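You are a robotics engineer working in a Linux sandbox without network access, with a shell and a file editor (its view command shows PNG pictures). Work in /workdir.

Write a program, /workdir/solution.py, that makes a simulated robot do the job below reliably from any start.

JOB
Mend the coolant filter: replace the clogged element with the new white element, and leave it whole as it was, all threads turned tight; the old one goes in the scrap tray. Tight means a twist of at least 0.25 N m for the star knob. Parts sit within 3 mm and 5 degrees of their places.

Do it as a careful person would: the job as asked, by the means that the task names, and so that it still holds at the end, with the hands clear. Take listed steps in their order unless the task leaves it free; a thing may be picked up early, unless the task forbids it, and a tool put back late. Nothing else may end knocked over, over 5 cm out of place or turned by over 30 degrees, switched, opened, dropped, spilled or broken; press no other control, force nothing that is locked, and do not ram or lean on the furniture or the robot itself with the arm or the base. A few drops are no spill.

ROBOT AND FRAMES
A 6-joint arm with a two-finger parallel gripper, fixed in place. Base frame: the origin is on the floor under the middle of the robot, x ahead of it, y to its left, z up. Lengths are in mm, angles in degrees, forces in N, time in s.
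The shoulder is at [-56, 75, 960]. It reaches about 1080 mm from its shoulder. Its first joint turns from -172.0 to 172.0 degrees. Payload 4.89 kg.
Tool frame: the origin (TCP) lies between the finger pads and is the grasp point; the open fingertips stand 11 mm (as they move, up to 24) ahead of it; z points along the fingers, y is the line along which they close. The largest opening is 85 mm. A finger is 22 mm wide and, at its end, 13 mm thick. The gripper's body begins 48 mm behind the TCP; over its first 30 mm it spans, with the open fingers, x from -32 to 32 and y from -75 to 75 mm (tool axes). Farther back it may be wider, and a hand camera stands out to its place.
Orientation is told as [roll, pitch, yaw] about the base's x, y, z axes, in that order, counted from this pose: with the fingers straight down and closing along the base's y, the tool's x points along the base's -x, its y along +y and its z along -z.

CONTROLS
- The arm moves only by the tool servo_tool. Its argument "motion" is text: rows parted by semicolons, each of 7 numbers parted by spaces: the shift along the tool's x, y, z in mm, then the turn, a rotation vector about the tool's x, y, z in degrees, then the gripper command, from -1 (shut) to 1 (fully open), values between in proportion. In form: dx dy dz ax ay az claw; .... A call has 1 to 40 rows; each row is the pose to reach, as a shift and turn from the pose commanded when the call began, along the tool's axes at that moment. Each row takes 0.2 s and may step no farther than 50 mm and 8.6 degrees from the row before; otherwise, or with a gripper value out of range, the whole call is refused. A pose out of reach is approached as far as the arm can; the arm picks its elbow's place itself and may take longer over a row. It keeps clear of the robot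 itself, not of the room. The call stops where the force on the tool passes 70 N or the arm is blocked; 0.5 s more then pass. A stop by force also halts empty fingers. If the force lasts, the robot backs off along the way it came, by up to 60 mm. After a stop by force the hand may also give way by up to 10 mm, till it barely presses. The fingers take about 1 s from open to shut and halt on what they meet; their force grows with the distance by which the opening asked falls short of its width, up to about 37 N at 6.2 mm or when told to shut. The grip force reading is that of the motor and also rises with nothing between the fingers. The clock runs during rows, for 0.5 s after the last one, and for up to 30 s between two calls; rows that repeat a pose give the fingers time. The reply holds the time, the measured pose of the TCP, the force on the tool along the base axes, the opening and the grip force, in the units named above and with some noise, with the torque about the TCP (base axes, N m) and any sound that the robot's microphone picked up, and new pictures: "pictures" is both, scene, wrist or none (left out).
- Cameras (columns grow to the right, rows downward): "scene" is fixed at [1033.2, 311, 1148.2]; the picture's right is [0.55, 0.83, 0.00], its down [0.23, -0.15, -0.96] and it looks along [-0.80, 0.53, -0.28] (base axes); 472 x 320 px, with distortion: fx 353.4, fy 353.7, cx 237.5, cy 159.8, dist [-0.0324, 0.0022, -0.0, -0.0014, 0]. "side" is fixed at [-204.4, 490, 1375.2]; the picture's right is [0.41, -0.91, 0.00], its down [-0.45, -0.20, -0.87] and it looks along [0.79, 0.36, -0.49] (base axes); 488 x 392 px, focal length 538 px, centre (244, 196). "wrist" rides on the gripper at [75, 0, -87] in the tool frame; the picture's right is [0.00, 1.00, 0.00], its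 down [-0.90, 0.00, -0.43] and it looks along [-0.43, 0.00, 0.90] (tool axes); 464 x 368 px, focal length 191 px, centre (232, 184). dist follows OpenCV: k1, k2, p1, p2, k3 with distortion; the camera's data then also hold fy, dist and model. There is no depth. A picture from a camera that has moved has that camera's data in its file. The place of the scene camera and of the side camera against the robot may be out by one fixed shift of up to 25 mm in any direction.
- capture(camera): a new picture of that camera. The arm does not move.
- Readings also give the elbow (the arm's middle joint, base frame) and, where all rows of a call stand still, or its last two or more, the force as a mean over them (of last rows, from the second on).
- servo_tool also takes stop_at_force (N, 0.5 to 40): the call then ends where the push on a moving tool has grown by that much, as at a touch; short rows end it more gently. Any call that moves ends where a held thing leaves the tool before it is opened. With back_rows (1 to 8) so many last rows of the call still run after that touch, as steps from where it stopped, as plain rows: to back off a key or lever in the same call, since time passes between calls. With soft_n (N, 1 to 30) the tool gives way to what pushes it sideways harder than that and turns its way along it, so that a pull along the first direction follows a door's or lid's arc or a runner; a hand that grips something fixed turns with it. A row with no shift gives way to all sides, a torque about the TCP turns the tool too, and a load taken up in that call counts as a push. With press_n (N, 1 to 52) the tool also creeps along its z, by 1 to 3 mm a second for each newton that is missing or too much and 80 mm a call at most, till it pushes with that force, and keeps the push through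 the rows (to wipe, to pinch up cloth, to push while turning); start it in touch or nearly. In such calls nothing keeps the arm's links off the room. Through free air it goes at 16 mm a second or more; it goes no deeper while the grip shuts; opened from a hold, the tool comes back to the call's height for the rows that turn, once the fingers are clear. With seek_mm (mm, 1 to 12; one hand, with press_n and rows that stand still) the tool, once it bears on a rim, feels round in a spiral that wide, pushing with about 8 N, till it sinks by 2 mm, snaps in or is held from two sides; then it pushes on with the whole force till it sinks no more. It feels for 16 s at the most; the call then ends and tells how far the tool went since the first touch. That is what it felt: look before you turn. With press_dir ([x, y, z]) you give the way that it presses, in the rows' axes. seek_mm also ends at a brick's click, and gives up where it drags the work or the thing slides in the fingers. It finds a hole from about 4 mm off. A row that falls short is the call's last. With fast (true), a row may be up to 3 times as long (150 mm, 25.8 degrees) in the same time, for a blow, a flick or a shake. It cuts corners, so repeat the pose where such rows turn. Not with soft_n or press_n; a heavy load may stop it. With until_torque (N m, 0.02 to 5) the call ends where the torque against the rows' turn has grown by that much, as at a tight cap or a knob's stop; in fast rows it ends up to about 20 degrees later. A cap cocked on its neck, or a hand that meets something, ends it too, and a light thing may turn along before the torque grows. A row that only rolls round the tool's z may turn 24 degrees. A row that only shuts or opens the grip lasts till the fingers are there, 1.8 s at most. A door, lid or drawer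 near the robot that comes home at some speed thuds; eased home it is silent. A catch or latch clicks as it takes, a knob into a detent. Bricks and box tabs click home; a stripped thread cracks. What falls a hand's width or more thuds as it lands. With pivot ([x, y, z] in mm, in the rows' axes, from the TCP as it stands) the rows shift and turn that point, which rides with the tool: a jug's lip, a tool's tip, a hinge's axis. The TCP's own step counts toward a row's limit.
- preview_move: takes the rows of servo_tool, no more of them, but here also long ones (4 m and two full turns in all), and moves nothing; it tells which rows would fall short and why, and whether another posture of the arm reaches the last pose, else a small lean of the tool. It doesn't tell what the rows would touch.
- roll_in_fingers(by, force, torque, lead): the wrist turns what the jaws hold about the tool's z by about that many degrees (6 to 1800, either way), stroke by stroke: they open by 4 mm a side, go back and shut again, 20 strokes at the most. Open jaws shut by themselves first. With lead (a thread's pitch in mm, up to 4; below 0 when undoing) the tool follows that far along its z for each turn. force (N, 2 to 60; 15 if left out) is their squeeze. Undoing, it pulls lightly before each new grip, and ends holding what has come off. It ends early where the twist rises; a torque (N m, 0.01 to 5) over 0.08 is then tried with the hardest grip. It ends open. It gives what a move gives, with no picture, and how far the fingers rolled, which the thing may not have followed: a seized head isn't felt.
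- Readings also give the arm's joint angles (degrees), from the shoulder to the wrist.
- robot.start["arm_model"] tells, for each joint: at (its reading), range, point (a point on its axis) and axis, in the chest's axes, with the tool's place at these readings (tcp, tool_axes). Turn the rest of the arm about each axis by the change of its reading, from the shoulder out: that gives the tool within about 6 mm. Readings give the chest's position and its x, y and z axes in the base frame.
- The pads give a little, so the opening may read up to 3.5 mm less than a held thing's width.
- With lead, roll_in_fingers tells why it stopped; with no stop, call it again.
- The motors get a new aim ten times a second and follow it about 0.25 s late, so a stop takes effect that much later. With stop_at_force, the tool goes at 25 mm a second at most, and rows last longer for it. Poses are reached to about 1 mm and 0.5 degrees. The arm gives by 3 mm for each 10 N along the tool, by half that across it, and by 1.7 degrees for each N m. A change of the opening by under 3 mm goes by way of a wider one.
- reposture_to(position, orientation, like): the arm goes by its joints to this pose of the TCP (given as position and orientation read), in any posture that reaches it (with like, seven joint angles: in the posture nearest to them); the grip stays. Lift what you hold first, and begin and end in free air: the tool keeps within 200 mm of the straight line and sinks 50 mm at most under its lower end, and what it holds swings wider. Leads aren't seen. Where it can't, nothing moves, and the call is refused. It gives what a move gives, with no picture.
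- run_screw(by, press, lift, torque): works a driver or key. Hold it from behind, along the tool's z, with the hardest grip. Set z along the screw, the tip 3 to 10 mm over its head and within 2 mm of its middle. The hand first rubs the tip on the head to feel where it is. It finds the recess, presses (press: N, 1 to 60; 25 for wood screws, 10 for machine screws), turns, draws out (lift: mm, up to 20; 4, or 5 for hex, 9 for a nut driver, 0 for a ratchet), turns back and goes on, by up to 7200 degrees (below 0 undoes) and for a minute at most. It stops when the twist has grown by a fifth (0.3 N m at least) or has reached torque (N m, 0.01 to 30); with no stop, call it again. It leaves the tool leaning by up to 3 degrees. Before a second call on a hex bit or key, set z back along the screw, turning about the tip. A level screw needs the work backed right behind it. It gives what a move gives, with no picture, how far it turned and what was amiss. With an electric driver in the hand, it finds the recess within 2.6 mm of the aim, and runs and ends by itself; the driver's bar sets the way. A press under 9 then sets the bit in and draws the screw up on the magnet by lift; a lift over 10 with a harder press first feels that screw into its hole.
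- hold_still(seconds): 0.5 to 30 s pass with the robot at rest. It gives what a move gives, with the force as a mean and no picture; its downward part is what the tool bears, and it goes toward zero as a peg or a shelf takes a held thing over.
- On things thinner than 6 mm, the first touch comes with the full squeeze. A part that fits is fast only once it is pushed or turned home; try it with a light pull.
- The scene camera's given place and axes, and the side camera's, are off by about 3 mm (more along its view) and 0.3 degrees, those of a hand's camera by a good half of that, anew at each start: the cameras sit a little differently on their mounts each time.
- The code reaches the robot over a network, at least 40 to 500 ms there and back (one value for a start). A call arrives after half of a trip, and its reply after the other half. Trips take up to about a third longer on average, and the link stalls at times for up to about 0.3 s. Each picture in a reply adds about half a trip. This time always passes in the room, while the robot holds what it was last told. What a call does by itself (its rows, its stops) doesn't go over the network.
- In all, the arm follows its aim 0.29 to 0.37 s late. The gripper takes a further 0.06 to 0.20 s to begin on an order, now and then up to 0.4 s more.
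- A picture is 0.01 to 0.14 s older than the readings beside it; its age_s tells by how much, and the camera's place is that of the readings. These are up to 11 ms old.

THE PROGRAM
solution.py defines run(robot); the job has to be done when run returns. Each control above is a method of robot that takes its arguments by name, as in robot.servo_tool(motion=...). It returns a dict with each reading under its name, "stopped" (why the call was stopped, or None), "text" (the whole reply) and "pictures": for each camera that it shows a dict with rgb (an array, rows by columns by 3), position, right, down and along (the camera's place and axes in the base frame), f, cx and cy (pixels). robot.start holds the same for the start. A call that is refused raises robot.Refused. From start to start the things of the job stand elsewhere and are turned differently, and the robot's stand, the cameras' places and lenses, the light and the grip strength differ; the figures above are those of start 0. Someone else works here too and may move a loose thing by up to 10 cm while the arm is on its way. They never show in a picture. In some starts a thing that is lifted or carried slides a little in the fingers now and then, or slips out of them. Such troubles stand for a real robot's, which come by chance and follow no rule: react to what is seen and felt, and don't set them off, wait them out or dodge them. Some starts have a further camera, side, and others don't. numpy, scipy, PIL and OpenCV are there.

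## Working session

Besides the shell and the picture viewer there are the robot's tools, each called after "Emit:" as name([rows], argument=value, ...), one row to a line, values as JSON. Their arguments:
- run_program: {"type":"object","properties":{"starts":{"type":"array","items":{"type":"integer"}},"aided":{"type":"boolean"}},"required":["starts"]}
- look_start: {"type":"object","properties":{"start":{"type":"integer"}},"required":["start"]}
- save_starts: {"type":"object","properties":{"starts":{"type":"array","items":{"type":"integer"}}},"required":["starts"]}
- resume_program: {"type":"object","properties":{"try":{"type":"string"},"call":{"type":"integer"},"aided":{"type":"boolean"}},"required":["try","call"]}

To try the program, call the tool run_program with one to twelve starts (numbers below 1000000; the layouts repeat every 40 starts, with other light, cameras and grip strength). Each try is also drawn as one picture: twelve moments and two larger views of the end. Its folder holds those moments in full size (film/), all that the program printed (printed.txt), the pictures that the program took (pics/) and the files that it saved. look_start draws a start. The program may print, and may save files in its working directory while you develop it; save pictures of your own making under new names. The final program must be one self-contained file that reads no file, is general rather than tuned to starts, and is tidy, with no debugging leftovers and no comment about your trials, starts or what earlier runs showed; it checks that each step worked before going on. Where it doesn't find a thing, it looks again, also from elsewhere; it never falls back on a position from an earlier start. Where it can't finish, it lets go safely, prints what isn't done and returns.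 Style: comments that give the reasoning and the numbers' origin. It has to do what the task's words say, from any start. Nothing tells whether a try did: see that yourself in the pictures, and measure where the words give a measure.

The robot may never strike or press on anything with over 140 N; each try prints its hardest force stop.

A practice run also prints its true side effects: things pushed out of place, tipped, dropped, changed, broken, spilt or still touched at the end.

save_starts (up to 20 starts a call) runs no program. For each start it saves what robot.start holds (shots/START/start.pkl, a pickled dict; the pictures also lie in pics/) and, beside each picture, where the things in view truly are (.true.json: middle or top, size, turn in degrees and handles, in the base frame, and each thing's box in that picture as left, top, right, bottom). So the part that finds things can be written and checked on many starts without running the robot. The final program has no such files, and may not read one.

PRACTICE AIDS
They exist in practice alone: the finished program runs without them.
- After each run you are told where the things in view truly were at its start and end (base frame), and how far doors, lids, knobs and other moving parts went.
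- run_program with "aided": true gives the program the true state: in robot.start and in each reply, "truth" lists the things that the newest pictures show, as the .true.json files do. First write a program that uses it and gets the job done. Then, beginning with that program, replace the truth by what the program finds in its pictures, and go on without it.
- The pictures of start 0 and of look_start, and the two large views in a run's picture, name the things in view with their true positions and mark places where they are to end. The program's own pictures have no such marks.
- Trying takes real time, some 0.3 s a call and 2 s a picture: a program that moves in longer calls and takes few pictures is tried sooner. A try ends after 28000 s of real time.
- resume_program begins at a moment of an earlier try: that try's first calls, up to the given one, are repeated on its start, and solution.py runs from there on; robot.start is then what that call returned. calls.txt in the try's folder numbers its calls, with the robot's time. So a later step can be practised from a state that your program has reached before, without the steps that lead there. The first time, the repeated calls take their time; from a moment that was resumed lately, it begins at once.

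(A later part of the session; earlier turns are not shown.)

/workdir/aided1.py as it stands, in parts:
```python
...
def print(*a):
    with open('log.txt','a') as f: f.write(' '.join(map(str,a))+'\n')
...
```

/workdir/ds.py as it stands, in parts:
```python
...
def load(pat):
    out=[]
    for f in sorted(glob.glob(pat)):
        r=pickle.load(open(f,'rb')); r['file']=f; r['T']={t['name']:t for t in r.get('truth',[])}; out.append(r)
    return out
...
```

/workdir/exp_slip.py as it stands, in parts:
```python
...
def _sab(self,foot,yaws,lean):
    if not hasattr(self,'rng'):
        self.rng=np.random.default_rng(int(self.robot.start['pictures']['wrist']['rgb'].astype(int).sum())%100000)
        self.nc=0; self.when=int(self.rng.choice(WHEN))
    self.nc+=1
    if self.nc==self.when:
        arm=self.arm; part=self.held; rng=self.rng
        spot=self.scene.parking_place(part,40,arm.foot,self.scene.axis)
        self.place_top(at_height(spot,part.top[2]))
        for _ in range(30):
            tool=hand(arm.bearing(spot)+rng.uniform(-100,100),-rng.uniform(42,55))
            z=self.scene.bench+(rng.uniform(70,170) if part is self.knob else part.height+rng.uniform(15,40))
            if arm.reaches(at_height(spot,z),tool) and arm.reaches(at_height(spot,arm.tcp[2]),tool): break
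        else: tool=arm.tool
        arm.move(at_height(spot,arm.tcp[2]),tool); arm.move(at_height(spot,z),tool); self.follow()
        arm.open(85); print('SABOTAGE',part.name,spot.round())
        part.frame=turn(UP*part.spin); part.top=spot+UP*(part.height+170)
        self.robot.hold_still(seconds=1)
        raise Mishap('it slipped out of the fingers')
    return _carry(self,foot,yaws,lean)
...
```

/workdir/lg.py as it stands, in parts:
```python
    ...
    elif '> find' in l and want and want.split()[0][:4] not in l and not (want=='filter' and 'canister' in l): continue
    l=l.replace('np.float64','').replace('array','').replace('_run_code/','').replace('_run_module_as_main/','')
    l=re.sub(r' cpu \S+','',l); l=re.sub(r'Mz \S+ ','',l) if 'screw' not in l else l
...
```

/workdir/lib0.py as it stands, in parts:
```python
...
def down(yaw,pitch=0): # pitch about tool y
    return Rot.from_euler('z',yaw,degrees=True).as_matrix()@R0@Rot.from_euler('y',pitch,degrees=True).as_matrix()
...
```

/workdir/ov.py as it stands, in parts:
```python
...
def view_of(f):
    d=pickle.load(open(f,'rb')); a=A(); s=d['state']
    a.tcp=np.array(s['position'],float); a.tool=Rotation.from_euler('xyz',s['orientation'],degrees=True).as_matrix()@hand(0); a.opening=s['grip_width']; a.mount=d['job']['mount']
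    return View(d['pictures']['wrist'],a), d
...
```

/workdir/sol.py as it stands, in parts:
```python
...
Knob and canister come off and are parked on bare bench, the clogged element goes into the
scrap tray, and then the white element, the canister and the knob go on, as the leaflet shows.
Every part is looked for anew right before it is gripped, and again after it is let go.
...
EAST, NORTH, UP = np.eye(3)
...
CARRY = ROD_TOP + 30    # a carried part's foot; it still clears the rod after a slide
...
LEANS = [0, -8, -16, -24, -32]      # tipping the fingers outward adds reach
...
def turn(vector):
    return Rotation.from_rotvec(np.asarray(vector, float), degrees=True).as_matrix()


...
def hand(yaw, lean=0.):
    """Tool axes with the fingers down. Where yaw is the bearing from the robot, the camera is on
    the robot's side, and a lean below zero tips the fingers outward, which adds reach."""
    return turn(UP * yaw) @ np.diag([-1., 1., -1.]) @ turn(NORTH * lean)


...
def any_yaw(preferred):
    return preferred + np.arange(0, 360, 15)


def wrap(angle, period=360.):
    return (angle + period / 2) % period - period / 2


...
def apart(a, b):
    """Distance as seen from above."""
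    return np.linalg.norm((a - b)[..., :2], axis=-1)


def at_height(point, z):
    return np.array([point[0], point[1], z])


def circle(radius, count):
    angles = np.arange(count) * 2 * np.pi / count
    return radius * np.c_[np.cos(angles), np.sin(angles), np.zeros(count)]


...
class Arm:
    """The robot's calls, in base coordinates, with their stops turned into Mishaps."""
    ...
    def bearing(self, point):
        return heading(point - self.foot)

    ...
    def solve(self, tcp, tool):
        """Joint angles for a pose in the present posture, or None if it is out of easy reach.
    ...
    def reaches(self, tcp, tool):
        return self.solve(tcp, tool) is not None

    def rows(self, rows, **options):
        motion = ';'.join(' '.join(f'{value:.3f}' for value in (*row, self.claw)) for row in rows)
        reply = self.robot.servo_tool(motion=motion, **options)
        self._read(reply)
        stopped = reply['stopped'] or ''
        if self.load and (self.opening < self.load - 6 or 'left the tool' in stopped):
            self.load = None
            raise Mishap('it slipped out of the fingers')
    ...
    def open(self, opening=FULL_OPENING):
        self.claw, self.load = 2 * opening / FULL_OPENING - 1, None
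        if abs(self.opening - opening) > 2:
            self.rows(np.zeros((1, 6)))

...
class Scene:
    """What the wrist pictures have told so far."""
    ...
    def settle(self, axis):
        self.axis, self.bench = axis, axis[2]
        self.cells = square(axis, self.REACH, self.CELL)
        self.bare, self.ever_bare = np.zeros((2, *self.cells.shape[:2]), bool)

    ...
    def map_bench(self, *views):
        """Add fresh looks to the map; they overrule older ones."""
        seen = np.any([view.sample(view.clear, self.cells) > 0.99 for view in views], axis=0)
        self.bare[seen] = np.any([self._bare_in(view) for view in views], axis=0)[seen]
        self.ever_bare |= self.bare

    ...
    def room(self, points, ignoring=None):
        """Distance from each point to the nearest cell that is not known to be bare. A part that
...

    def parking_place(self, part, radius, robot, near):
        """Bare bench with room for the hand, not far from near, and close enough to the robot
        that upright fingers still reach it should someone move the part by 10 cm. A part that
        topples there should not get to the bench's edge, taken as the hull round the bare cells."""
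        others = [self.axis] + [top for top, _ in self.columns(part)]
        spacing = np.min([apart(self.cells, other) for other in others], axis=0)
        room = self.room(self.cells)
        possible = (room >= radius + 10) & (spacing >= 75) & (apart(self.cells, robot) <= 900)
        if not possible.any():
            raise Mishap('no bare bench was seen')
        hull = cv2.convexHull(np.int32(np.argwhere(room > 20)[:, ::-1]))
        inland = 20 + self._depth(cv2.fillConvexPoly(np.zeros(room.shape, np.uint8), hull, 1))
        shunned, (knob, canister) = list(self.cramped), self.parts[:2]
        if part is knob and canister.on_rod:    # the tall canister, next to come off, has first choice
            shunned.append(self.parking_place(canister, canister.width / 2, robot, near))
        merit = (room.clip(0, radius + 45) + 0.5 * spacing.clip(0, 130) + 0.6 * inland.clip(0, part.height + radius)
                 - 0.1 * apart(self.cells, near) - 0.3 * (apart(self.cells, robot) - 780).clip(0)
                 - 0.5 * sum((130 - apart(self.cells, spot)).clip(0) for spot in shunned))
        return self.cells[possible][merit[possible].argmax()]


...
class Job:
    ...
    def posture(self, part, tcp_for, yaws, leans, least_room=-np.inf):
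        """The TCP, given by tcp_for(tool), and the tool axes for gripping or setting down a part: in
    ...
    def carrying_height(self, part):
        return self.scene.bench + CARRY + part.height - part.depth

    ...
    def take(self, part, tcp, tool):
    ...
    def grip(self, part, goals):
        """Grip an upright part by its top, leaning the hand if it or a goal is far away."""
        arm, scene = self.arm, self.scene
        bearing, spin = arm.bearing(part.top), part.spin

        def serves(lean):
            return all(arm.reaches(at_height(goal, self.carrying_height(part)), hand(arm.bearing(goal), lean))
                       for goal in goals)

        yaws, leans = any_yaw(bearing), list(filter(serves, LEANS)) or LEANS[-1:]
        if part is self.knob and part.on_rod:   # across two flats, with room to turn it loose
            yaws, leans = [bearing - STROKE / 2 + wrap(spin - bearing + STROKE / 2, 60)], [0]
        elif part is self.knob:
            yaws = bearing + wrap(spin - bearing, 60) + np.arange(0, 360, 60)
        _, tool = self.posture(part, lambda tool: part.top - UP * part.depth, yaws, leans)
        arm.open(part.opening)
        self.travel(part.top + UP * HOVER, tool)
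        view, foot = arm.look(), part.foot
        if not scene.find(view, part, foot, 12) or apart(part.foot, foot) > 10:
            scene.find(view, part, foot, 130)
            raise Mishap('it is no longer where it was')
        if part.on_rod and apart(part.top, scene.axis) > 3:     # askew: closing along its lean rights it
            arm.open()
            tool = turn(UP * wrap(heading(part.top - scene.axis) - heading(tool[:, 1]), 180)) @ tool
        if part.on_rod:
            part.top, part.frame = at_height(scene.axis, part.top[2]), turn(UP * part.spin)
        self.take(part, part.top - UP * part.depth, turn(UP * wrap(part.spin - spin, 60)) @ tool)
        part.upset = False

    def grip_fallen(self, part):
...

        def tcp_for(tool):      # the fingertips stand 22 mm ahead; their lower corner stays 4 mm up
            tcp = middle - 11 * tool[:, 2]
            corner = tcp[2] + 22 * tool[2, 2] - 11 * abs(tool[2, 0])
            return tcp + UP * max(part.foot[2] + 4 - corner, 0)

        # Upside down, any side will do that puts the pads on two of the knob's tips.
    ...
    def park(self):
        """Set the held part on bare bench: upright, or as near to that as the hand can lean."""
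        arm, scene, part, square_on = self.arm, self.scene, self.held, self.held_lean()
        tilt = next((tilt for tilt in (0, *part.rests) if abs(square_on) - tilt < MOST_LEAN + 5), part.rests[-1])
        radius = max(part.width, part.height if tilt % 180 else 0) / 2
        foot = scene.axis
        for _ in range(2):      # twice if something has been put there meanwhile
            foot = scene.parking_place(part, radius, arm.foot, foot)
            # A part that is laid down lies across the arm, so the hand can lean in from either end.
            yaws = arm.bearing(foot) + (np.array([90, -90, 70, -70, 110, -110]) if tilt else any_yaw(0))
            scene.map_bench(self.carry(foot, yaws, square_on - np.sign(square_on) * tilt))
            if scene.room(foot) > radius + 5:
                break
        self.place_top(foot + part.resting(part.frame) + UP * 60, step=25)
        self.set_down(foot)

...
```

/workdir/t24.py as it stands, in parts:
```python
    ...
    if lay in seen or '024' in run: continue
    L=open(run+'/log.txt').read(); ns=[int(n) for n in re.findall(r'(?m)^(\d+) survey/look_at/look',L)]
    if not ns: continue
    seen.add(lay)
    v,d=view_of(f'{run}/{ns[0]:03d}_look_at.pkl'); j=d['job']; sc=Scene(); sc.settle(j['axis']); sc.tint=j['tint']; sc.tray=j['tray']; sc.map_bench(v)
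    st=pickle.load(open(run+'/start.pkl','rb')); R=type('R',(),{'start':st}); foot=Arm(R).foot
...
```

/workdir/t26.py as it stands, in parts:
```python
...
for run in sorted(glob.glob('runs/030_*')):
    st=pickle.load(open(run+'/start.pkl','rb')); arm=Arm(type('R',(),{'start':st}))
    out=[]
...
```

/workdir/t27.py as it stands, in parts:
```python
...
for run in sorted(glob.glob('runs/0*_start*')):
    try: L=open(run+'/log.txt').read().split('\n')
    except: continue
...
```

```bash
cd /workdir && python - <<'EOF'
s=open('sol.py').read()
def rep(a,b):
    global s
    assert s.count(a)==1,(s.count(a),a)
    s=s.replace(a,b)
rep('''        return self.solve(tcp, tool) is not None

''','''        return self.solve(tcp, tool) is not None

    def span(self, z):
        """How far from its foot the arm gets at height z with the fingers straight down."""
        yaw = self.bearing(self.tcp)
        start, outward = at_height(self.foot, z), turn(UP * yaw) @ EAST
        return next((far for far in range(1080, 0, -10) if self.reaches(start + outward * far, hand(yaw))), 0)

''')
rep('''    def parking_place(self, part, radius, robot, near):
        """Bare bench with room for the hand, not far from near, and close enough to the robot
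        that upright fingers still reach it should someone move the part by 10 cm. A part that
        topples there should not get to the bench's edge, taken as the hull round the bare cells."""
''','''    def parking_place(self, part, radius, spare, near):
        """Bare bench with room for the hand, not far from near, and with spare reach (given for
        each cell) in case someone moves the part by 10 cm. A part that topples there should not
        get to the bench's edge, taken as the hull round the bare cells."""
''')
rep("(apart(self.cells, robot) <= 900)","(spare >= 15)")
rep("self.parking_place(canister, canister.width / 2, robot, near)","self.parking_place(canister, canister.width / 2, spare, near)")
rep("0.3 * (apart(self.cells, robot) - 780).clip(0)","0.3 * (100 - spare).clip(0)")
rep('''        foot = scene.axis
        for _ in range(2):      # twice if something has been put there meanwhile
            foot = scene.parking_place(part, radius, arm.foot, foot)
''','''        foot, spare = scene.axis, arm.span(self.carrying_height(self.canister)) - apart(scene.cells, arm.foot)
        for _ in range(2):      # twice if something has been put there meanwhile
            foot = scene.parking_place(part, radius, spare, foot)
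''')
rep('''        yaws, leans = any_yaw(bearing), list(filter(serves, LEANS)) or LEANS[-1:]
''','''        def tcp_for(tool):
            return part.top - UP * part.depth

        yaws, leans = any_yaw(bearing), list(filter(serves, LEANS)) or LEANS[-1:]
''')
rep('''            yaws = bearing + wrap(spin - bearing, 60) + np.arange(0, 360, 60)
        _, tool = self.posture(part, lambda tool: part.top - UP * part.depth, yaws, leans)
''','''            yaws = bearing + wrap(spin - bearing, 60) + np.arange(0, 360, 60)
            with suppress(Mishap):      # only a knob held square can be screwed on, so lean only at need
                self.posture(part, tcp_for, yaws, [0], least_room=4)
                leans = [0]
        _, tool = self.posture(part, tcp_for, yaws, leans)
''')
rep("self.take(part, part.top - UP * part.depth, turn(","self.take(part, tcp_for(tool), turn(")
open('sol.py','w').write(s)
EOF
sed -i 's/spot=self.scene.parking_place(part,40,arm.foot,self.scene.axis)/spot=self.scene.parking_place(part,40,860-apart(self.scene.cells,arm.foot),self.scene.axis)/' exp_slip.py
cat > t28.py <<'EOF'
from ov import *
import glob,re,time
ims=[]; seen={}
for run in sorted(glob.glob('runs/0[123]*_start*'))[::-1]:
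    lay=int(run.split('start')[1])%40
    if lay in seen: continue
    try: L=open(run+'/log.txt').read()
    except: continue
    ns=[int(n) for n in re.findall(r'(?m)^(\d+) survey/look_at/look',L)]
    if not ns: continue
    try:
        v,d=view_of(f'{run}/{ns[0]:03d}_look_at.pkl'); j=d['job']; sc=Scene(); sc.settle(j['axis']); sc.tint=j['tint']; sc.tray=j['tray']; sc.map_bench(v)
        arm=Arm(type('R',(),{'start':pickle.load(open(run+'/start.pkl','rb'))}))
        wt=[t for t in d['truth'] if t['name']=='white element'][0]
    except Exception as e: continue
    kn,can,cl,wh=sc.parts; can.top=sc.axis+UP*134; cl.top=sc.axis+UP*118; kn.top=sc.axis+UP*200
    wh.top=np.array(wt['centre'])+UP*36
    t=time.time(); sp=arm.span(sc.bench+CARRY+78); t=time.time()-t
    spare=sp-apart(sc.cells,arm.foot)
    im=cv2.resize(np.dstack([np.uint8(sc.bare)*120]*3),None,fx=2,fy=2,interpolation=cv2.INTER_NEAREST)
    k=sc.parking_place(kn,19,spare,sc.axis); kn.top=k+UP*26; kn.on_rod=False; sc.bare[apart(sc.cells,k)<22]=False; c=sc.parking_place(can,28,spare,sc.axis)
    cols=[np.array(t['centre']) for t in d['truth'] if 'collet' in t['name']]
    seen[lay]=(sp,round(t,1),'k',round(apart(k,arm.foot)),round(float(sc.room(k+UP*0,ignoring=kn))),'c',round(apart(c,arm.foot)),'room',round(float(sc.room(c))),'collet',round(min([apart(c,x) for x in cols]+[999])),'kc',round(apart(k,c)))
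    for p,r,col in [(k,7,(255,0,0)),(c,11,(0,255,0))]+[(x,4,(0,0,255)) for x in cols]+[(wh.top,8,(255,255,255))]: cv2.circle(im,tuple(np.int32((p-sc.cells[0,0])[:2]/2.5)),r,col,2)
    ims.append((lay,cv2.putText(im[::-1][60:250,40:280].copy(),str(lay),(4,20),0,.7,(255,255,255),2)))
for l in sorted(seen): print(l,*seen[l])
ims=[i for _,i in sorted(ims,key=lambda x:x[0])]
while len(ims)%6: ims.append(ims[0]*0)
cv2.imwrite('v/m.png',np.vstack([np.hstack(ims[i:i+6]) for i in range(0,len(ims),6)]))
EOF
python t28.py
```

```text
0 870 0.2 k 761 50 c 751 room 73 collet 156 kc 241
1 870 0.2 k 720 50 c 703 room 73 collet 156 kc 241
2 870 0.2 k 710 50 c 776 room 57 collet 74 kc 265
3 870 0.2 k 709 50 c 737 room 73 collet 82 kc 272
4 870 0.2 k 624 54 c 827 room 64 collet 81 kc 210
5 870 0.2 k 766 65 c 614 room 73 collet 161 kc 155
6 870 0.2 k 739 63 c 640 room 75 collet 171 kc 132
7 870 0.2 k 751 49 c 768 room 72 collet 82 kc 274
8 870 0.2 k 775 50 c 783 room 73 collet 84 kc 264
9 870 0.2 k 710 50 c 670 room 73 collet 156 kc 241
10 870 0.2 k 641 52 c 672 room 75 collet 179 kc 128
11 870 0.2 k 679 50 c 807 room 70 collet 92 kc 266
12 870 0.2 k 710 50 c 733 room 73 collet 83 kc 321
13 870 0.2 k 783 64 c 689 room 75 collet 171 kc 128
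14 870 0.2 k 574 65 c 818 room 64 collet 111 kc 258
15 870 0.2 k 619 55 c 744 room 73 collet 84 kc 161
16 870 0.2 k 819 63 c 735 room 74 collet 173 kc 130
17 870 0.2 k 679 50 c 656 room 73 collet 155 kc 241
18 870 0.2 k 665 65 c 792 room 73 collet 116 kc 128
19 870 0.2 k 786 50 c 746 room 75 collet 176 kc 229
20 870 0.2 k 777 50 c 682 room 74 collet 216 kc 216
21 870 0.2 k 743 50 c 667 room 73 collet 156 kc 241
22 870 0.2 k 691 54 c 832 room 70 collet 79 kc 166
23 870 0.2 k 749 60 c 683 room 75 collet 166 kc 132
24 870 0.2 k 811 64 c 671 room 73 collet 156 kc 141
25 870 0.2 k 774 50 c 678 room 90 collet 176 kc 263
26 870 0.2 k 719 50 c 703 room 73 collet 156 kc 241
27 870 0.2 k 680 65 c 804 room 73 collet 116 kc 128
28 870 0.2 k 639 50 c 607 room 73 collet 156 kc 241
29 870 0.2 k 804 64 c 664 room 73 collet 156 kc 141
30 870 0.2 k 611 66 c 769 room 61 collet 74 kc 166
31 870 0.2 k 710 50 c 821 room 68 collet 99 kc 259
32 870 0.2 k 679 50 c 636 room 75 collet 176 kc 234
33 870 0.2 k 668 55 c 780 room 74 collet 82 kc 161
34 870 0.2 k 778 49 c 748 room 74 collet 172 kc 233
35 870 0.2 k 630 66 c 833 room 67 collet 91 kc 207
36 870 0.2 k 679 50 c 802 room 69 collet 93 kc 262
37 870 0.2 k 787 50 c 768 room 80 collet 143 kc 283
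38 870 0.2 k 806 64 c 575 room 75 collet 175 kc 252
39 870 0.2 k 833 64 c 703 room 75 collet 141 kc 130
```

View /workdir/v/m.png

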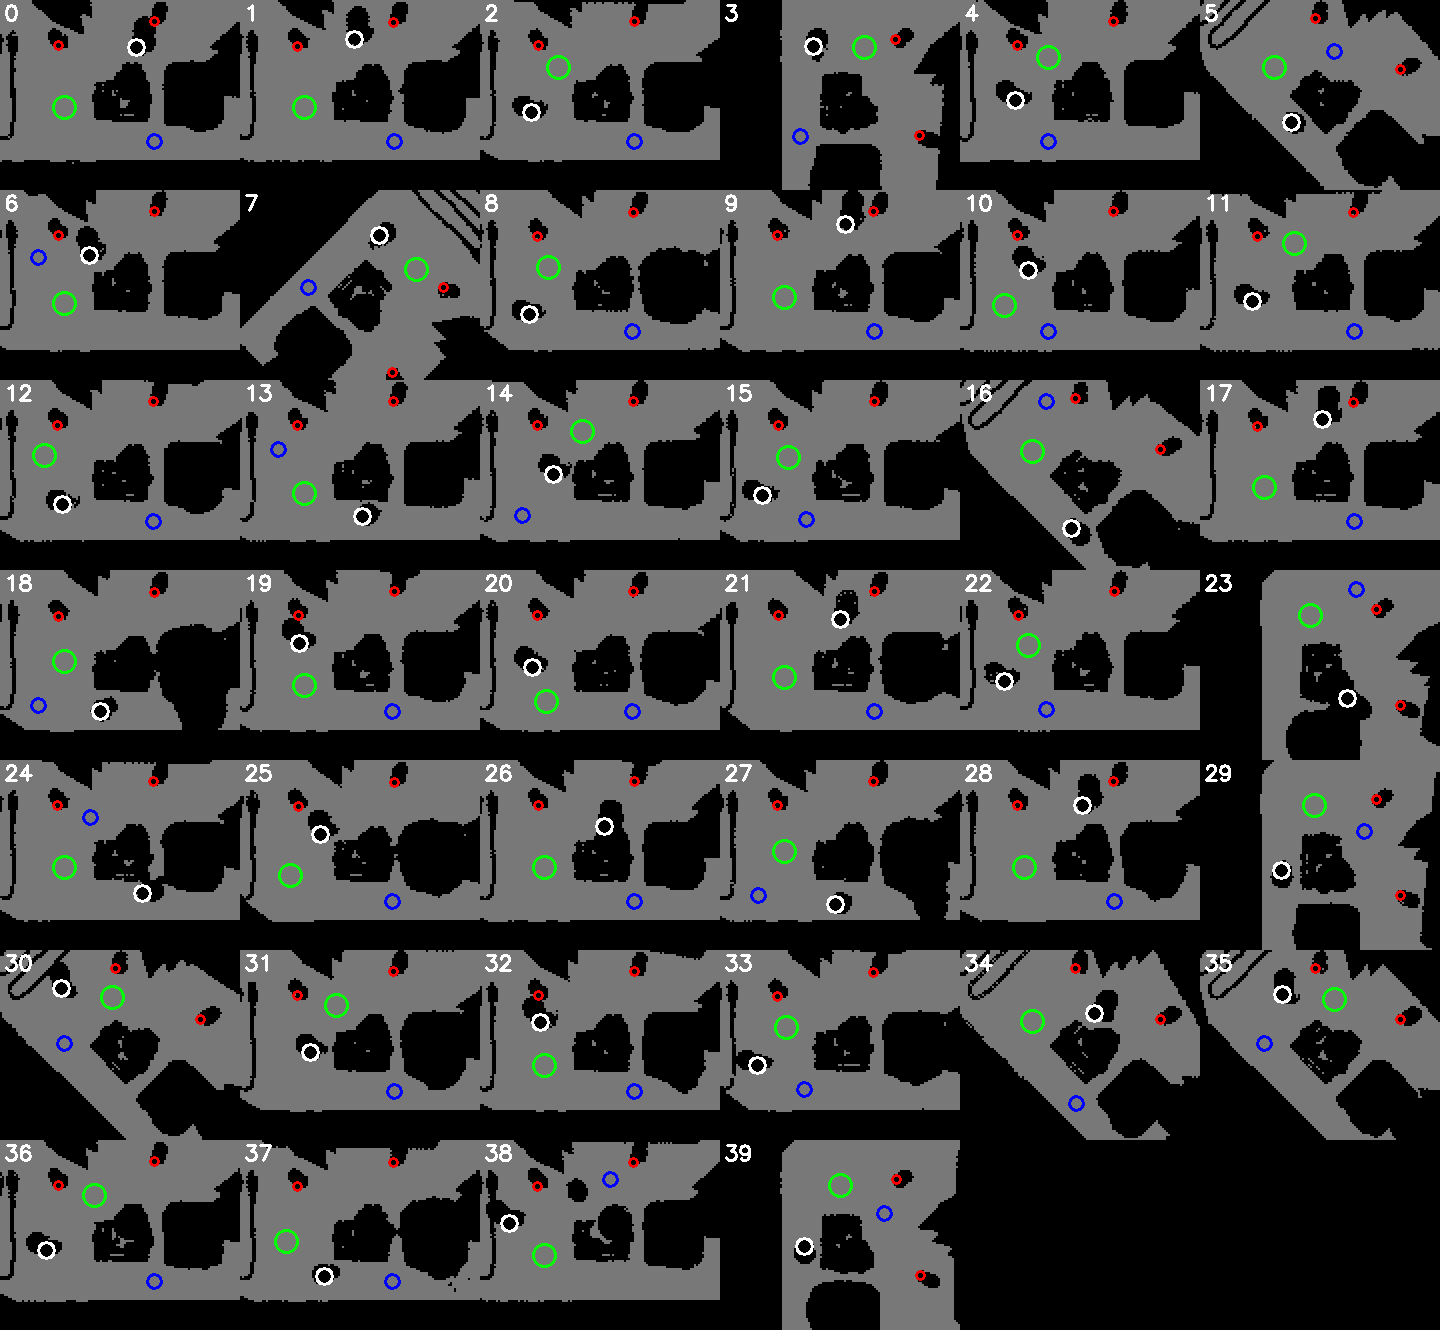

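```bash
cd /workdir && cat sol.py dev_tail.py > solution.py && python -c "import ast;ast.parse(open('solution.py').read())"
```

```text
(no output)
```

Emit:
run_program(starts=[20,11,32,4,14,22,31,35,27,36,39,30], aided=true)

```text
start 20: the program ran to its end; ended at 544 s after 263 calls; force stops 0; side effects: none; picture: runs/031_start20/film.png
truly, at the start (base frame, mm): white element middle [311.0, 707.0, 776.0], turned -43.0 degrees; filter canister middle [480.0, 695.0, 827.0], turned 0.0 degrees; star knob middle [480.0, 695.0, 887.0], turned 0.0 degrees; filter scrap tray top [650.0, 705.0, 744.0], turned 0.0 degrees; black air tube middle [190.0, 707.0, 743.0]; green air tube middle [118.0, 712.0, 743.0]
truly, at the end (base frame, mm): white element middle [481.0, 696.0, 822.0], turned -40.0 degrees; filter canister middle [480.0, 695.0, 827.0], turned -48.0 degrees; star knob middle [480.0, 695.0, 887.0], turned -156.0 degrees; clogged element middle [645.0, 706.0, 780.0], turned -2.0 degrees; filter scrap tray top [650.0, 705.0, 744.0], turned 0.0 degrees; scrap tray middle [650.0, 705.0, 755.0], turned 0.0 degrees; yellow-ringed collet middle [565.0, 895.0, 760.0], turned -2.0 degrees; red-ringed collet middle [325.0, 835.0, 760.0], turned -2.0 degrees
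The canister: it slipped out of the fingers; looking again.
The filter is mended; the knob was tightened with 0.46 N m.

start 11: the program ran to its end; ended at 424 s after 215 calls; force stops 0; side effects: none; picture: runs/031_start11/film.png
truly, at the start (base frame, mm): white element middle [212.0, 622.0, 776.0], turned -172.0 degrees; filter canister middle [380.0, 645.0, 827.0], turned 0.0 degrees; star knob middle [380.0, 645.0, 887.0], turned 0.0 degrees; filter scrap tray top [550.0, 655.0, 744.0], turned 0.0 degrees
truly, at the end (base frame, mm): white element middle [380.0, 646.0, 822.0], turned -170.0 degrees; filter canister middle [380.0, 644.0, 827.0], turned 1.0 degrees; star knob middle [380.0, 645.0, 887.0], turned -151.0 degrees; clogged element middle [550.0, 660.0, 780.0], turned -15.0 degrees; filter scrap tray top [550.0, 655.0, 744.0], turned 0.0 degrees; scrap tray middle [550.0, 655.0, 755.0], turned 0.0 degrees; yellow-ringed collet middle [465.0, 845.0, 760.0], turned -2.0 degrees
The filter is mended; the knob was tightened with 0.47 N m.

start 32: the program ran to its end; ended at 501 s after 228 calls; force stops 0; side effects: none; picture: runs/031_start32/film.png
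truly, at the start (base frame, mm): white element middle [230.0, 719.0, 776.0], turned -74.0 degrees; filter canister middle [380.0, 645.0, 827.0], turned 0.0 degrees; star knob middle [380.0, 645.0, 887.0], turned 0.0 degrees; filter scrap tray top [550.0, 655.0, 744.0], turned 0.0 degrees; black air tube middle [90.0, 657.0, 743.0]
truly, at the end (base frame, mm): white element middle [381.0, 646.0, 822.0], turned -93.0 degrees; filter canister middle [381.0, 645.0, 827.0], turned 0.0 degrees; star knob middle [380.0, 645.0, 887.0], turned 148.0 degrees; clogged element middle [549.0, 657.0, 780.0], turned -11.0 degrees; filter scrap tray top [550.0, 655.0, 744.0], turned 0.0 degrees; scrap tray middle [550.0, 655.0, 755.0], turned 0.0 degrees; yellow-ringed collet middle [465.0, 845.0, 760.0], turned -2.0 degrees
The star knob: it is no longer where it was; looking again.
The filter is mended; the knob was tightened with 0.44 N m.

start 4: the program ran to its end; ended at 565 s after 278 calls; force stops 0; side effects: none; picture: runs/031_start4/film.png
truly, at the start (base frame, mm): white element middle [168.0, 699.0, 776.0], turned 155.0 degrees; filter canister middle [330.0, 695.0, 827.0], turned 0.0 degrees; star knob middle [330.0, 695.0, 887.0], turned 0.0 degrees; filter scrap tray top [500.0, 705.0, 744.0], turned 0.0 degrees; green air tube middle [-32.0, 712.0, 743.0]; black air tube middle [40.0, 707.0, 743.0]; green tube plug middle [-51.0, 841.0, 747.0], turned 0.0 degrees; green tube plug middle [-13.0, 841.0, 747.0], turned 0.0 degrees; black tube plug middle [21.0, 841.0, 747.0], turned 0.0 degrees
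truly, at the end (base frame, mm): white element middle [331.0, 695.0, 822.0], turned 157.0 degrees; filter canister middle [331.0, 695.0, 827.0], turned 60.0 degrees; star knob middle [330.0, 695.0, 887.0], turned 153.0 degrees; clogged element middle [499.0, 706.0, 780.0], turned -17.0 degrees; filter scrap tray top [500.0, 705.0, 744.0], turned 0.0 degrees; scrap tray middle [500.0, 705.0, 755.0], turned 0.0 degrees; yellow-ringed collet middle [415.0, 895.0, 760.0], turned -2.0 degrees
The canister: it slipped out of the fingers; looking again.
The star knob: it is no longer where it was; looking again.
The filter is mended; the knob was tightened with 0.48 N m.

start 14: the program ran to its end; ended at 468 s after 218 calls; force stops 0; side effects: none; picture: runs/031_start14/film.png
truly, at the start (base frame, mm): white element middle [264.0, 664.0, 776.0], turned -141.0 degrees; filter canister middle [380.0, 645.0, 827.0], turned 0.0 degrees; star knob middle [380.0, 645.0, 887.0], turned 0.0 degrees; filter scrap tray top [550.0, 655.0, 744.0], turned 0.0 degrees
truly, at the end (base frame, mm): white element middle [381.0, 646.0, 822.0], turned -132.0 degrees; filter canister middle [381.0, 645.0, 827.0], turned -1.0 degrees; star knob middle [380.0, 645.0, 887.0], turned -151.0 degrees; clogged element middle [550.0, 656.0, 780.0], turned -11.0 degrees; filter scrap tray top [551.0, 655.0, 744.0], turned 0.0 degrees; scrap tray middle [551.0, 655.0, 755.0], turned 0.0 degrees; yellow-ringed collet middle [465.0, 845.0, 760.0], turned -2.0 degrees
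The filter is mended; the knob was tightened with 0.40 N m.

start 22: the program ran to its end; ended at 474 s after 216 calls; force stops 0; side effects: none; picture: runs/031_start22/film.png
truly, at the start (base frame, mm): white element middle [192.0, 722.0, 776.0], turned 141.0 degrees; filter canister middle [380.0, 745.0, 827.0], turned 0.0 degrees; star knob middle [380.0, 745.0, 887.0], turned 0.0 degrees; filter scrap tray top [550.0, 755.0, 744.0], turned 0.0 degrees
truly, at the end (base frame, mm): white element middle [380.0, 744.0, 822.0], turned 143.0 degrees; filter canister middle [380.0, 746.0, 827.0], turned 5.0 degrees; star knob middle [380.0, 745.0, 887.0], turned -147.0 degrees; clogged element middle [544.0, 756.0, 780.0], turned -10.0 degrees; filter scrap tray top [550.0, 755.0, 744.0], turned 0.0 degrees; scrap tray middle [550.0, 755.0, 755.0], turned 0.0 degrees; yellow-ringed collet middle [465.0, 945.0, 760.0], turned -2.0 degrees
The filter is mended; the knob was tightened with 0.43 N m.

start 31: the program ran to its end; ended at 430 s after 214 calls; force stops 0; side effects: none; picture: runs/031_start31/film.png
truly, at the start (base frame, mm): white element middle [306.0, 643.0, 776.0], turned 159.0 degrees; filter canister middle [430.0, 645.0, 827.0], turned 0.0 degrees; star knob middle [430.0, 645.0, 887.0], turned 0.0 degrees; filter scrap tray top [600.0, 655.0, 744.0], turned 0.0 degrees; brass valve middle [784.0, -75.0, 872.0], turned -130.0 degrees
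truly, at the end (base frame, mm): white element middle [429.0, 645.0, 822.0], turned 164.0 degrees; filter canister middle [429.0, 645.0, 827.0], turned 0.0 degrees; star knob middle [430.0, 645.0, 887.0], turned -154.0 degrees; clogged element middle [597.0, 657.0, 780.0], turned -9.0 degrees; filter scrap tray top [600.0, 655.0, 744.0], turned 0.0 degrees; scrap tray middle [600.0, 655.0, 755.0], turned 0.0 degrees; yellow-ringed collet middle [515.0, 845.0, 760.0], turned -2.0 degrees
The filter is mended; the knob was tightened with 0.47 N m.

start 35: the program ran to its end; ended at 399 s after 219 calls; force stops 0; side effects: none; picture: runs/031_start35/film.png
truly, at the start (base frame, mm): white element middle [701.0, 331.0, 776.0], turned 109.0 degrees; filter canister middle [795.0, 188.0, 827.0], turned -45.0 degrees; star knob middle [795.0, 188.0, 887.0], turned -45.0 degrees; filter scrap tray top [923.0, 74.0, 744.0], turned -45.0 degrees; black air tube middle [598.0, 401.0, 743.0]
truly, at the end (base frame, mm): white element middle [796.0, 187.0, 822.0], turned 112.0 degrees; filter canister middle [796.0, 188.0, 827.0], turned -35.0 degrees; star knob middle [795.0, 188.0, 887.0], turned 162.0 degrees; clogged element middle [922.0, 77.0, 780.0], turned -52.0 degrees; filter scrap tray top [923.0, 74.0, 744.0], turned -45.0 degrees; scrap tray middle [923.0, 74.0, 755.0], turned -45.0 degrees; yellow-ringed collet middle [997.0, 269.0, 760.0], turned -47.0 degrees
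The filter is mended; the knob was tightened with 0.37 N m.

start 27: the program ran to its end; ended at 415 s after 214 calls; force stops 0; side effects: none; picture: runs/031_start27/film.png
truly, at the start (base frame, mm): white element middle [420.0, 638.0, 776.0], turned -115.0 degrees; filter canister middle [430.0, 745.0, 827.0], turned 0.0 degrees; star knob middle [430.0, 745.0, 887.0], turned 0.0 degrees; filter scrap tray top [600.0, 755.0, 744.0], turned 0.0 degrees
truly, at the end (base frame, mm): white element middle [431.0, 745.0, 822.0], turned -111.0 degrees; filter canister middle [431.0, 744.0, 827.0], turned 0.0 degrees; star knob middle [430.0, 745.0, 887.0], turned -151.0 degrees; clogged element middle [599.0, 757.0, 780.0], turned -9.0 degrees; filter scrap tray top [600.0, 755.0, 744.0], turned 0.0 degrees; scrap tray middle [600.0, 755.0, 755.0], turned 0.0 degrees; yellow-ringed collet middle [515.0, 945.0, 760.0], turned -2.0 degrees
The filter is mended; the knob was tightened with 0.42 N m.

start 36: the program ran to its end; ended at 446 s after 218 calls; force stops 0; side effects: none; picture: runs/031_start36/film.png
truly, at the start (base frame, mm): white element middle [196.0, 624.0, 776.0], turned -77.0 degrees; filter canister middle [380.0, 645.0, 827.0], turned 0.0 degrees; star knob middle [380.0, 645.0, 887.0], turned 0.0 degrees; filter scrap tray top [550.0, 655.0, 744.0], turned 0.0 degrees
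truly, at the end (base frame, mm): white element middle [380.0, 646.0, 822.0], turned -75.0 degrees; filter canister middle [381.0, 645.0, 827.0], turned 0.0 degrees; star knob middle [380.0, 645.0, 887.0], turned -150.0 degrees; clogged element middle [546.0, 653.0, 780.0], turned -10.0 degrees; filter scrap tray top [550.0, 655.0, 744.0], turned 0.0 degrees; scrap tray middle [550.0, 655.0, 755.0], turned 0.0 degrees; yellow-ringed collet middle [465.0, 845.0, 760.0], turned -2.0 degrees
The filter is mended; the knob was tightened with 0.43 N m.

start 39: the program ran to its end; ended at 385 s after 215 calls; force stops 0; side effects: none; picture: runs/031_start39/film.png
truly, at the start (base frame, mm): white element middle [555.0, -542.0, 776.0], turned -37.0 degrees; filter canister middle [645.0, -530.0, 827.0], turned -90.0 degrees; star knob middle [645.0, -530.0, 887.0], turned -90.0 degrees; filter scrap tray top [655.0, -700.0, 744.0], turned -90.0 degrees; black air tube middle [657.0, -240.0, 743.0]; green air tube middle [662.0, -168.0, 743.0]
truly, at the end (base frame, mm): white element middle [646.0, -530.0, 822.0], turned -31.0 degrees; filter canister middle [645.0, -531.0, 827.0], turned -88.0 degrees; star knob middle [645.0, -530.0, 887.0], turned 103.0 degrees; clogged element middle [658.0, -695.0, 780.0], turned -96.0 degrees; filter scrap tray top [655.0, -700.0, 744.0], turned -90.0 degrees; scrap tray middle [655.0, -700.0, 755.0], turned -90.0 degrees; yellow-ringed collet middle [845.0, -615.0, 760.0], turned -92.0 degrees; red-ringed collet middle [785.0, -375.0, 760.0], turned -92.0 degrees
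The filter is mended; the knob was tightened with 0.41 N m.

start 30: the program ran to its end; ended at 441 s after 219 calls; force stops 0; side effects: none; picture: runs/031_start30/film.png
truly, at the start (base frame, mm): white element middle [614.0, 382.0, 776.0], turned -122.0 degrees; filter canister middle [760.0, 223.0, 827.0], turned -45.0 degrees; star knob middle [760.0, 223.0, 887.0], turned -45.0 degrees; filter scrap tray top [887.0, 110.0, 744.0], turned -45.0 degrees
truly, at the end (base frame, mm): white element middle [760.0, 223.0, 822.0], turned -124.0 degrees; filter canister middle [760.0, 224.0, 827.0], turned -46.0 degrees; star knob middle [760.0, 223.0, 887.0], turned 162.0 degrees; clogged element middle [891.0, 113.0, 780.0], turned -55.0 degrees; filter scrap tray top [888.0, 110.0, 744.0], turned -45.0 degrees; scrap tray middle [888.0, 110.0, 755.0], turned -45.0 degrees; yellow-ringed collet middle [962.0, 304.0, 760.0], turned -47.0 degrees
The filter is mended; the knob was tightened with 0.44 N m.
```

```bash
cd /workdir && python - <<'EOF'
from ov import *
import glob
for run in ('031_start20','031_start4'):
    last=None; print(run)
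    for f in sorted(glob.glob(f'runs/{run}/[0-9]*.pkl')):
        d=pickle.load(open(f,'rb'))
        t=[(t['centre'],t.get('tilt'),t.get('yaw')) for t in d['truth'] if 'canister' in t['name']]
        if t and (last is None or abs(t[0][2]-last[2])>3 or np.linalg.norm(np.array(t[0][0])-last[0])>8): print('  ',f.split('/')[-1],t[0],'toolyaw',d['state']['orientation'][2]); last=t[0]
EOF
grep -E "PRINT|posture \('can|find(_anyhow)? \('can" runs/031_start20/log.txt | sed -e 's/np.float64//g; s/array//g; s/ cpu .*//' | uniq | cut -c1-150 | head -40
```

```text
031_start20
   002_look_at.pkl ([480.0, 695.0, 827.0], 0, 0.0) toolyaw 49.1
   090_check_hold.pkl ([481.0, 696.0, 961.0], 0, 0.0) toolyaw 59.1
   092_check_hold.pkl ([344.0, 621.0, 960.0], 0, 11.0) toolyaw 65.2
   095_check_hold.pkl ([345.0, 619.0, 787.0], 0, 11.0) toolyaw 65.2
   148_check_hold.pkl ([344.0, 621.0, 960.0], 0, 11.0) toolyaw 65.4
   152_look_at.pkl ([291.0, 667.0, 768.0], 90, 63.0) toolyaw 58.6
   172_check_hold.pkl ([291.0, 667.0, 1008.0], 90, 63.0) toolyaw 152.7
   175_check_hold.pkl ([345.0, 755.0, 960.0], 0, -80.0) toolyaw 54.5
   178_check_hold.pkl ([345.0, 755.0, 787.0], 0, -80.0) toolyaw 54.5
   197_check_hold.pkl ([346.0, 755.0, 960.0], 0, -80.0) toolyaw 54.5
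   199_check_hold.pkl ([481.0, 697.0, 960.0], 1, -48.0) toolyaw 86.8
   202_check_hold.pkl ([480.0, 695.0, 827.0], 0, -48.0) toolyaw 86.8
031_start4
   002_look_at.pkl ([330.0, 695.0, 827.0], 0, 0.0) toolyaw 58.8
   091_check_hold.pkl ([328.0, 695.0, 960.0], 0, 0.0) toolyaw 68.8
   093_check_hold.pkl ([254.0, 806.0, 961.0], 0, 22.0) toolyaw 91.3
   096_check_hold.pkl ([254.0, 805.0, 787.0], 0, 22.0) toolyaw 91.3
   151_look_at.pkl ([221.0, 775.0, 768.0], 90, -46.0) toolyaw 76.5
   171_check_hold.pkl ([222.0, 772.0, 1008.0], 90, -47.0) toolyaw -136.4
   173_check_hold.pkl ([150.0, 687.0, 962.0], 0, 7.0) toolyaw -142.2
   176_check_hold.pkl ([151.0, 686.0, 787.0], 0, 4.0) toolyaw -142.2
   196_check_hold.pkl ([151.0, 686.0, 961.0], 0, 4.0) toolyaw 52.4
   198_check_hold.pkl ([331.0, 696.0, 960.0], 0, 58.0) toolyaw 106.1
   201_check_hold.pkl ([329.0, 695.0, 836.0], 0, 58.0) toolyaw 106.1
   205__run_code.pkl ([331.0, 695.0, 827.0], 0, 60.0) toolyaw 105.6
   > find ('canister', np.True_, 130, ([479.7, 695.1, 870. ]), 'tilt', 0, '', 'spin', 0, True, 0.41)
   > posture ('canister', 0, 0, 'room', (45.7))
   > find ('canister', np.True_, 12, ([479.9, 695. , 873.8]), 'tilt', 0, '', 'spin', 0, True, 0.43)
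   > posture ('canister', 0, 0, 'room', (36.5))
   > find ('canister', np.True_, 12, ([345.5, 619.1, 833.3]), 'tilt', 0, '', 'spin', 6, False, 0.42)
   > find ('canister', np.True_, 9, ([345.7, 618.6, 833.3]), 'tilt', 0, '', 'spin', 6, False, 0.45)
   > find ('canister', np.True_, 9, ([344.8, 618.5, 833.3]), 'tilt', 0, '', 'spin', 6, False, 0.46)
   > find ('canister', np.True_, 130, ([344.3, 618.6, 833.3]), 'tilt', 0, '', 'spin', 6, False, 0.44)
   > posture ('canister', 0, 0, 'room', (20.6))
   > find ('canister', np.True_, 12, ([345.4, 619.5, 833.3]), 'tilt', 0, '', 'spin', 6, False, 0.43)
   > posture ('canister', 0, 0, 'room', (48.9))
PRINT The canister: it slipped out of the fingers; looking again.
   > find ('canister', np.False_, 130, ([ 480.5,  694. , 1006.1]), 'tilt', 0, '', 'spin', 0, False, None)
   > find ('canister', np.False_, 280, ([ 480.5,  694. , 1006.1]), 'tilt', 0, '', 'spin', 0, False, None)
   > find ('canister', np.False_, 130, ([ 480.5,  694. , 1006.1]), 'tilt', 0, '', 'spin', 0, False, None)
   > find ('canister', np.False_, 280, ([ 480.5,  694. , 1006.1]), 'tilt', 0, '', 'spin', 0, False, None)
   > find ('canister', np.False_, 130, ([ 480.5,  694. , 1006.1]), 'tilt', 0, '', 'spin', 0, False, None)
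   > find ('canister', np.False_, 280, ([ 480.5,  694. , 1006.1]), 'tilt', 0, '', 'spin', 0, False, None)
   > find_anyhow ('canister', np.True_, 2468, ([248.5, 688.5, 767.1]), 'foot', ([290.2, 667. , 739.3]), 'tilt', 90, 153, 'spin', 63, [0.43, 0.27, 0.42
   > find_anyhow ('canister', np.True_, 289, ([248.9, 687.9, 767.1]), 'foot', ([290.7, 666.5, 739.3]), 'tilt', 90, 153, 'spin', 63, [0.4, 0.43, 0.28])
   > posture ('canister', 81, 45, 'room', (8.8))
   > posture ('canister', -15, -45, 'room', (23.0))
   > find ('canister', np.True_, 130, ([345.2, 754.2, 833.4]), 'tilt', 0, '', 'spin', -33, False, 0.47)
   > find_anyhow ('canister', np.True_, 289, ([345.2, 754.9, 833.4]), 'foot', ([345.1, 754.8, 739.3]), 'tilt', 0, '', 'spin', -33, [0.44, 0.53, 0.43])
   > posture ('canister', -15, 0, 'room', (21.5))
   > find ('canister', np.True_, 12, ([345.2, 755.6, 833.5]), 'tilt', 0, '', 'spin', -33, False, 0.41)
   > posture ('canister', 28, 0, 'room', (49.6))
   > find ('canister', np.True_, 12, ([479.9, 694.8, 873.8]), 'tilt', 0, '', 'spin', 0, True, 0.41)
   > find ('canister', np.True_, 0, ([479.8, 694.8, 871.9]), 'tilt', 0, '', 'spin', 0, True, 0.43)
PRINT The filter is mended; the knob was tightened with 0.46 N m.
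```

```bash
cd /workdir && cp sol.py sol_v6.py && cp sol.py solution.py && python -m pyflakes solution.py 2>&1 | head; awk 'length>120' solution.py | wc -l; grep -nE "open\(['\"]|pickle|truth|import " solution.py; python -c "print([n%40 for n in (20008,21049,22090,23131,24172,25213,26254,27296,28338,29379,30420,31463)])"
```

```text
python3.13: No module named pyflakes
0
8:from contextlib import suppress
9:from dataclasses import dataclass, field
11:import cv2
12:import numpy as np
13:from scipy.optimize import minimize
14:from scipy.spatial.transform import Rotation
[8, 9, 10, 11, 12, 13, 14, 16, 18, 19, 20, 23]
```

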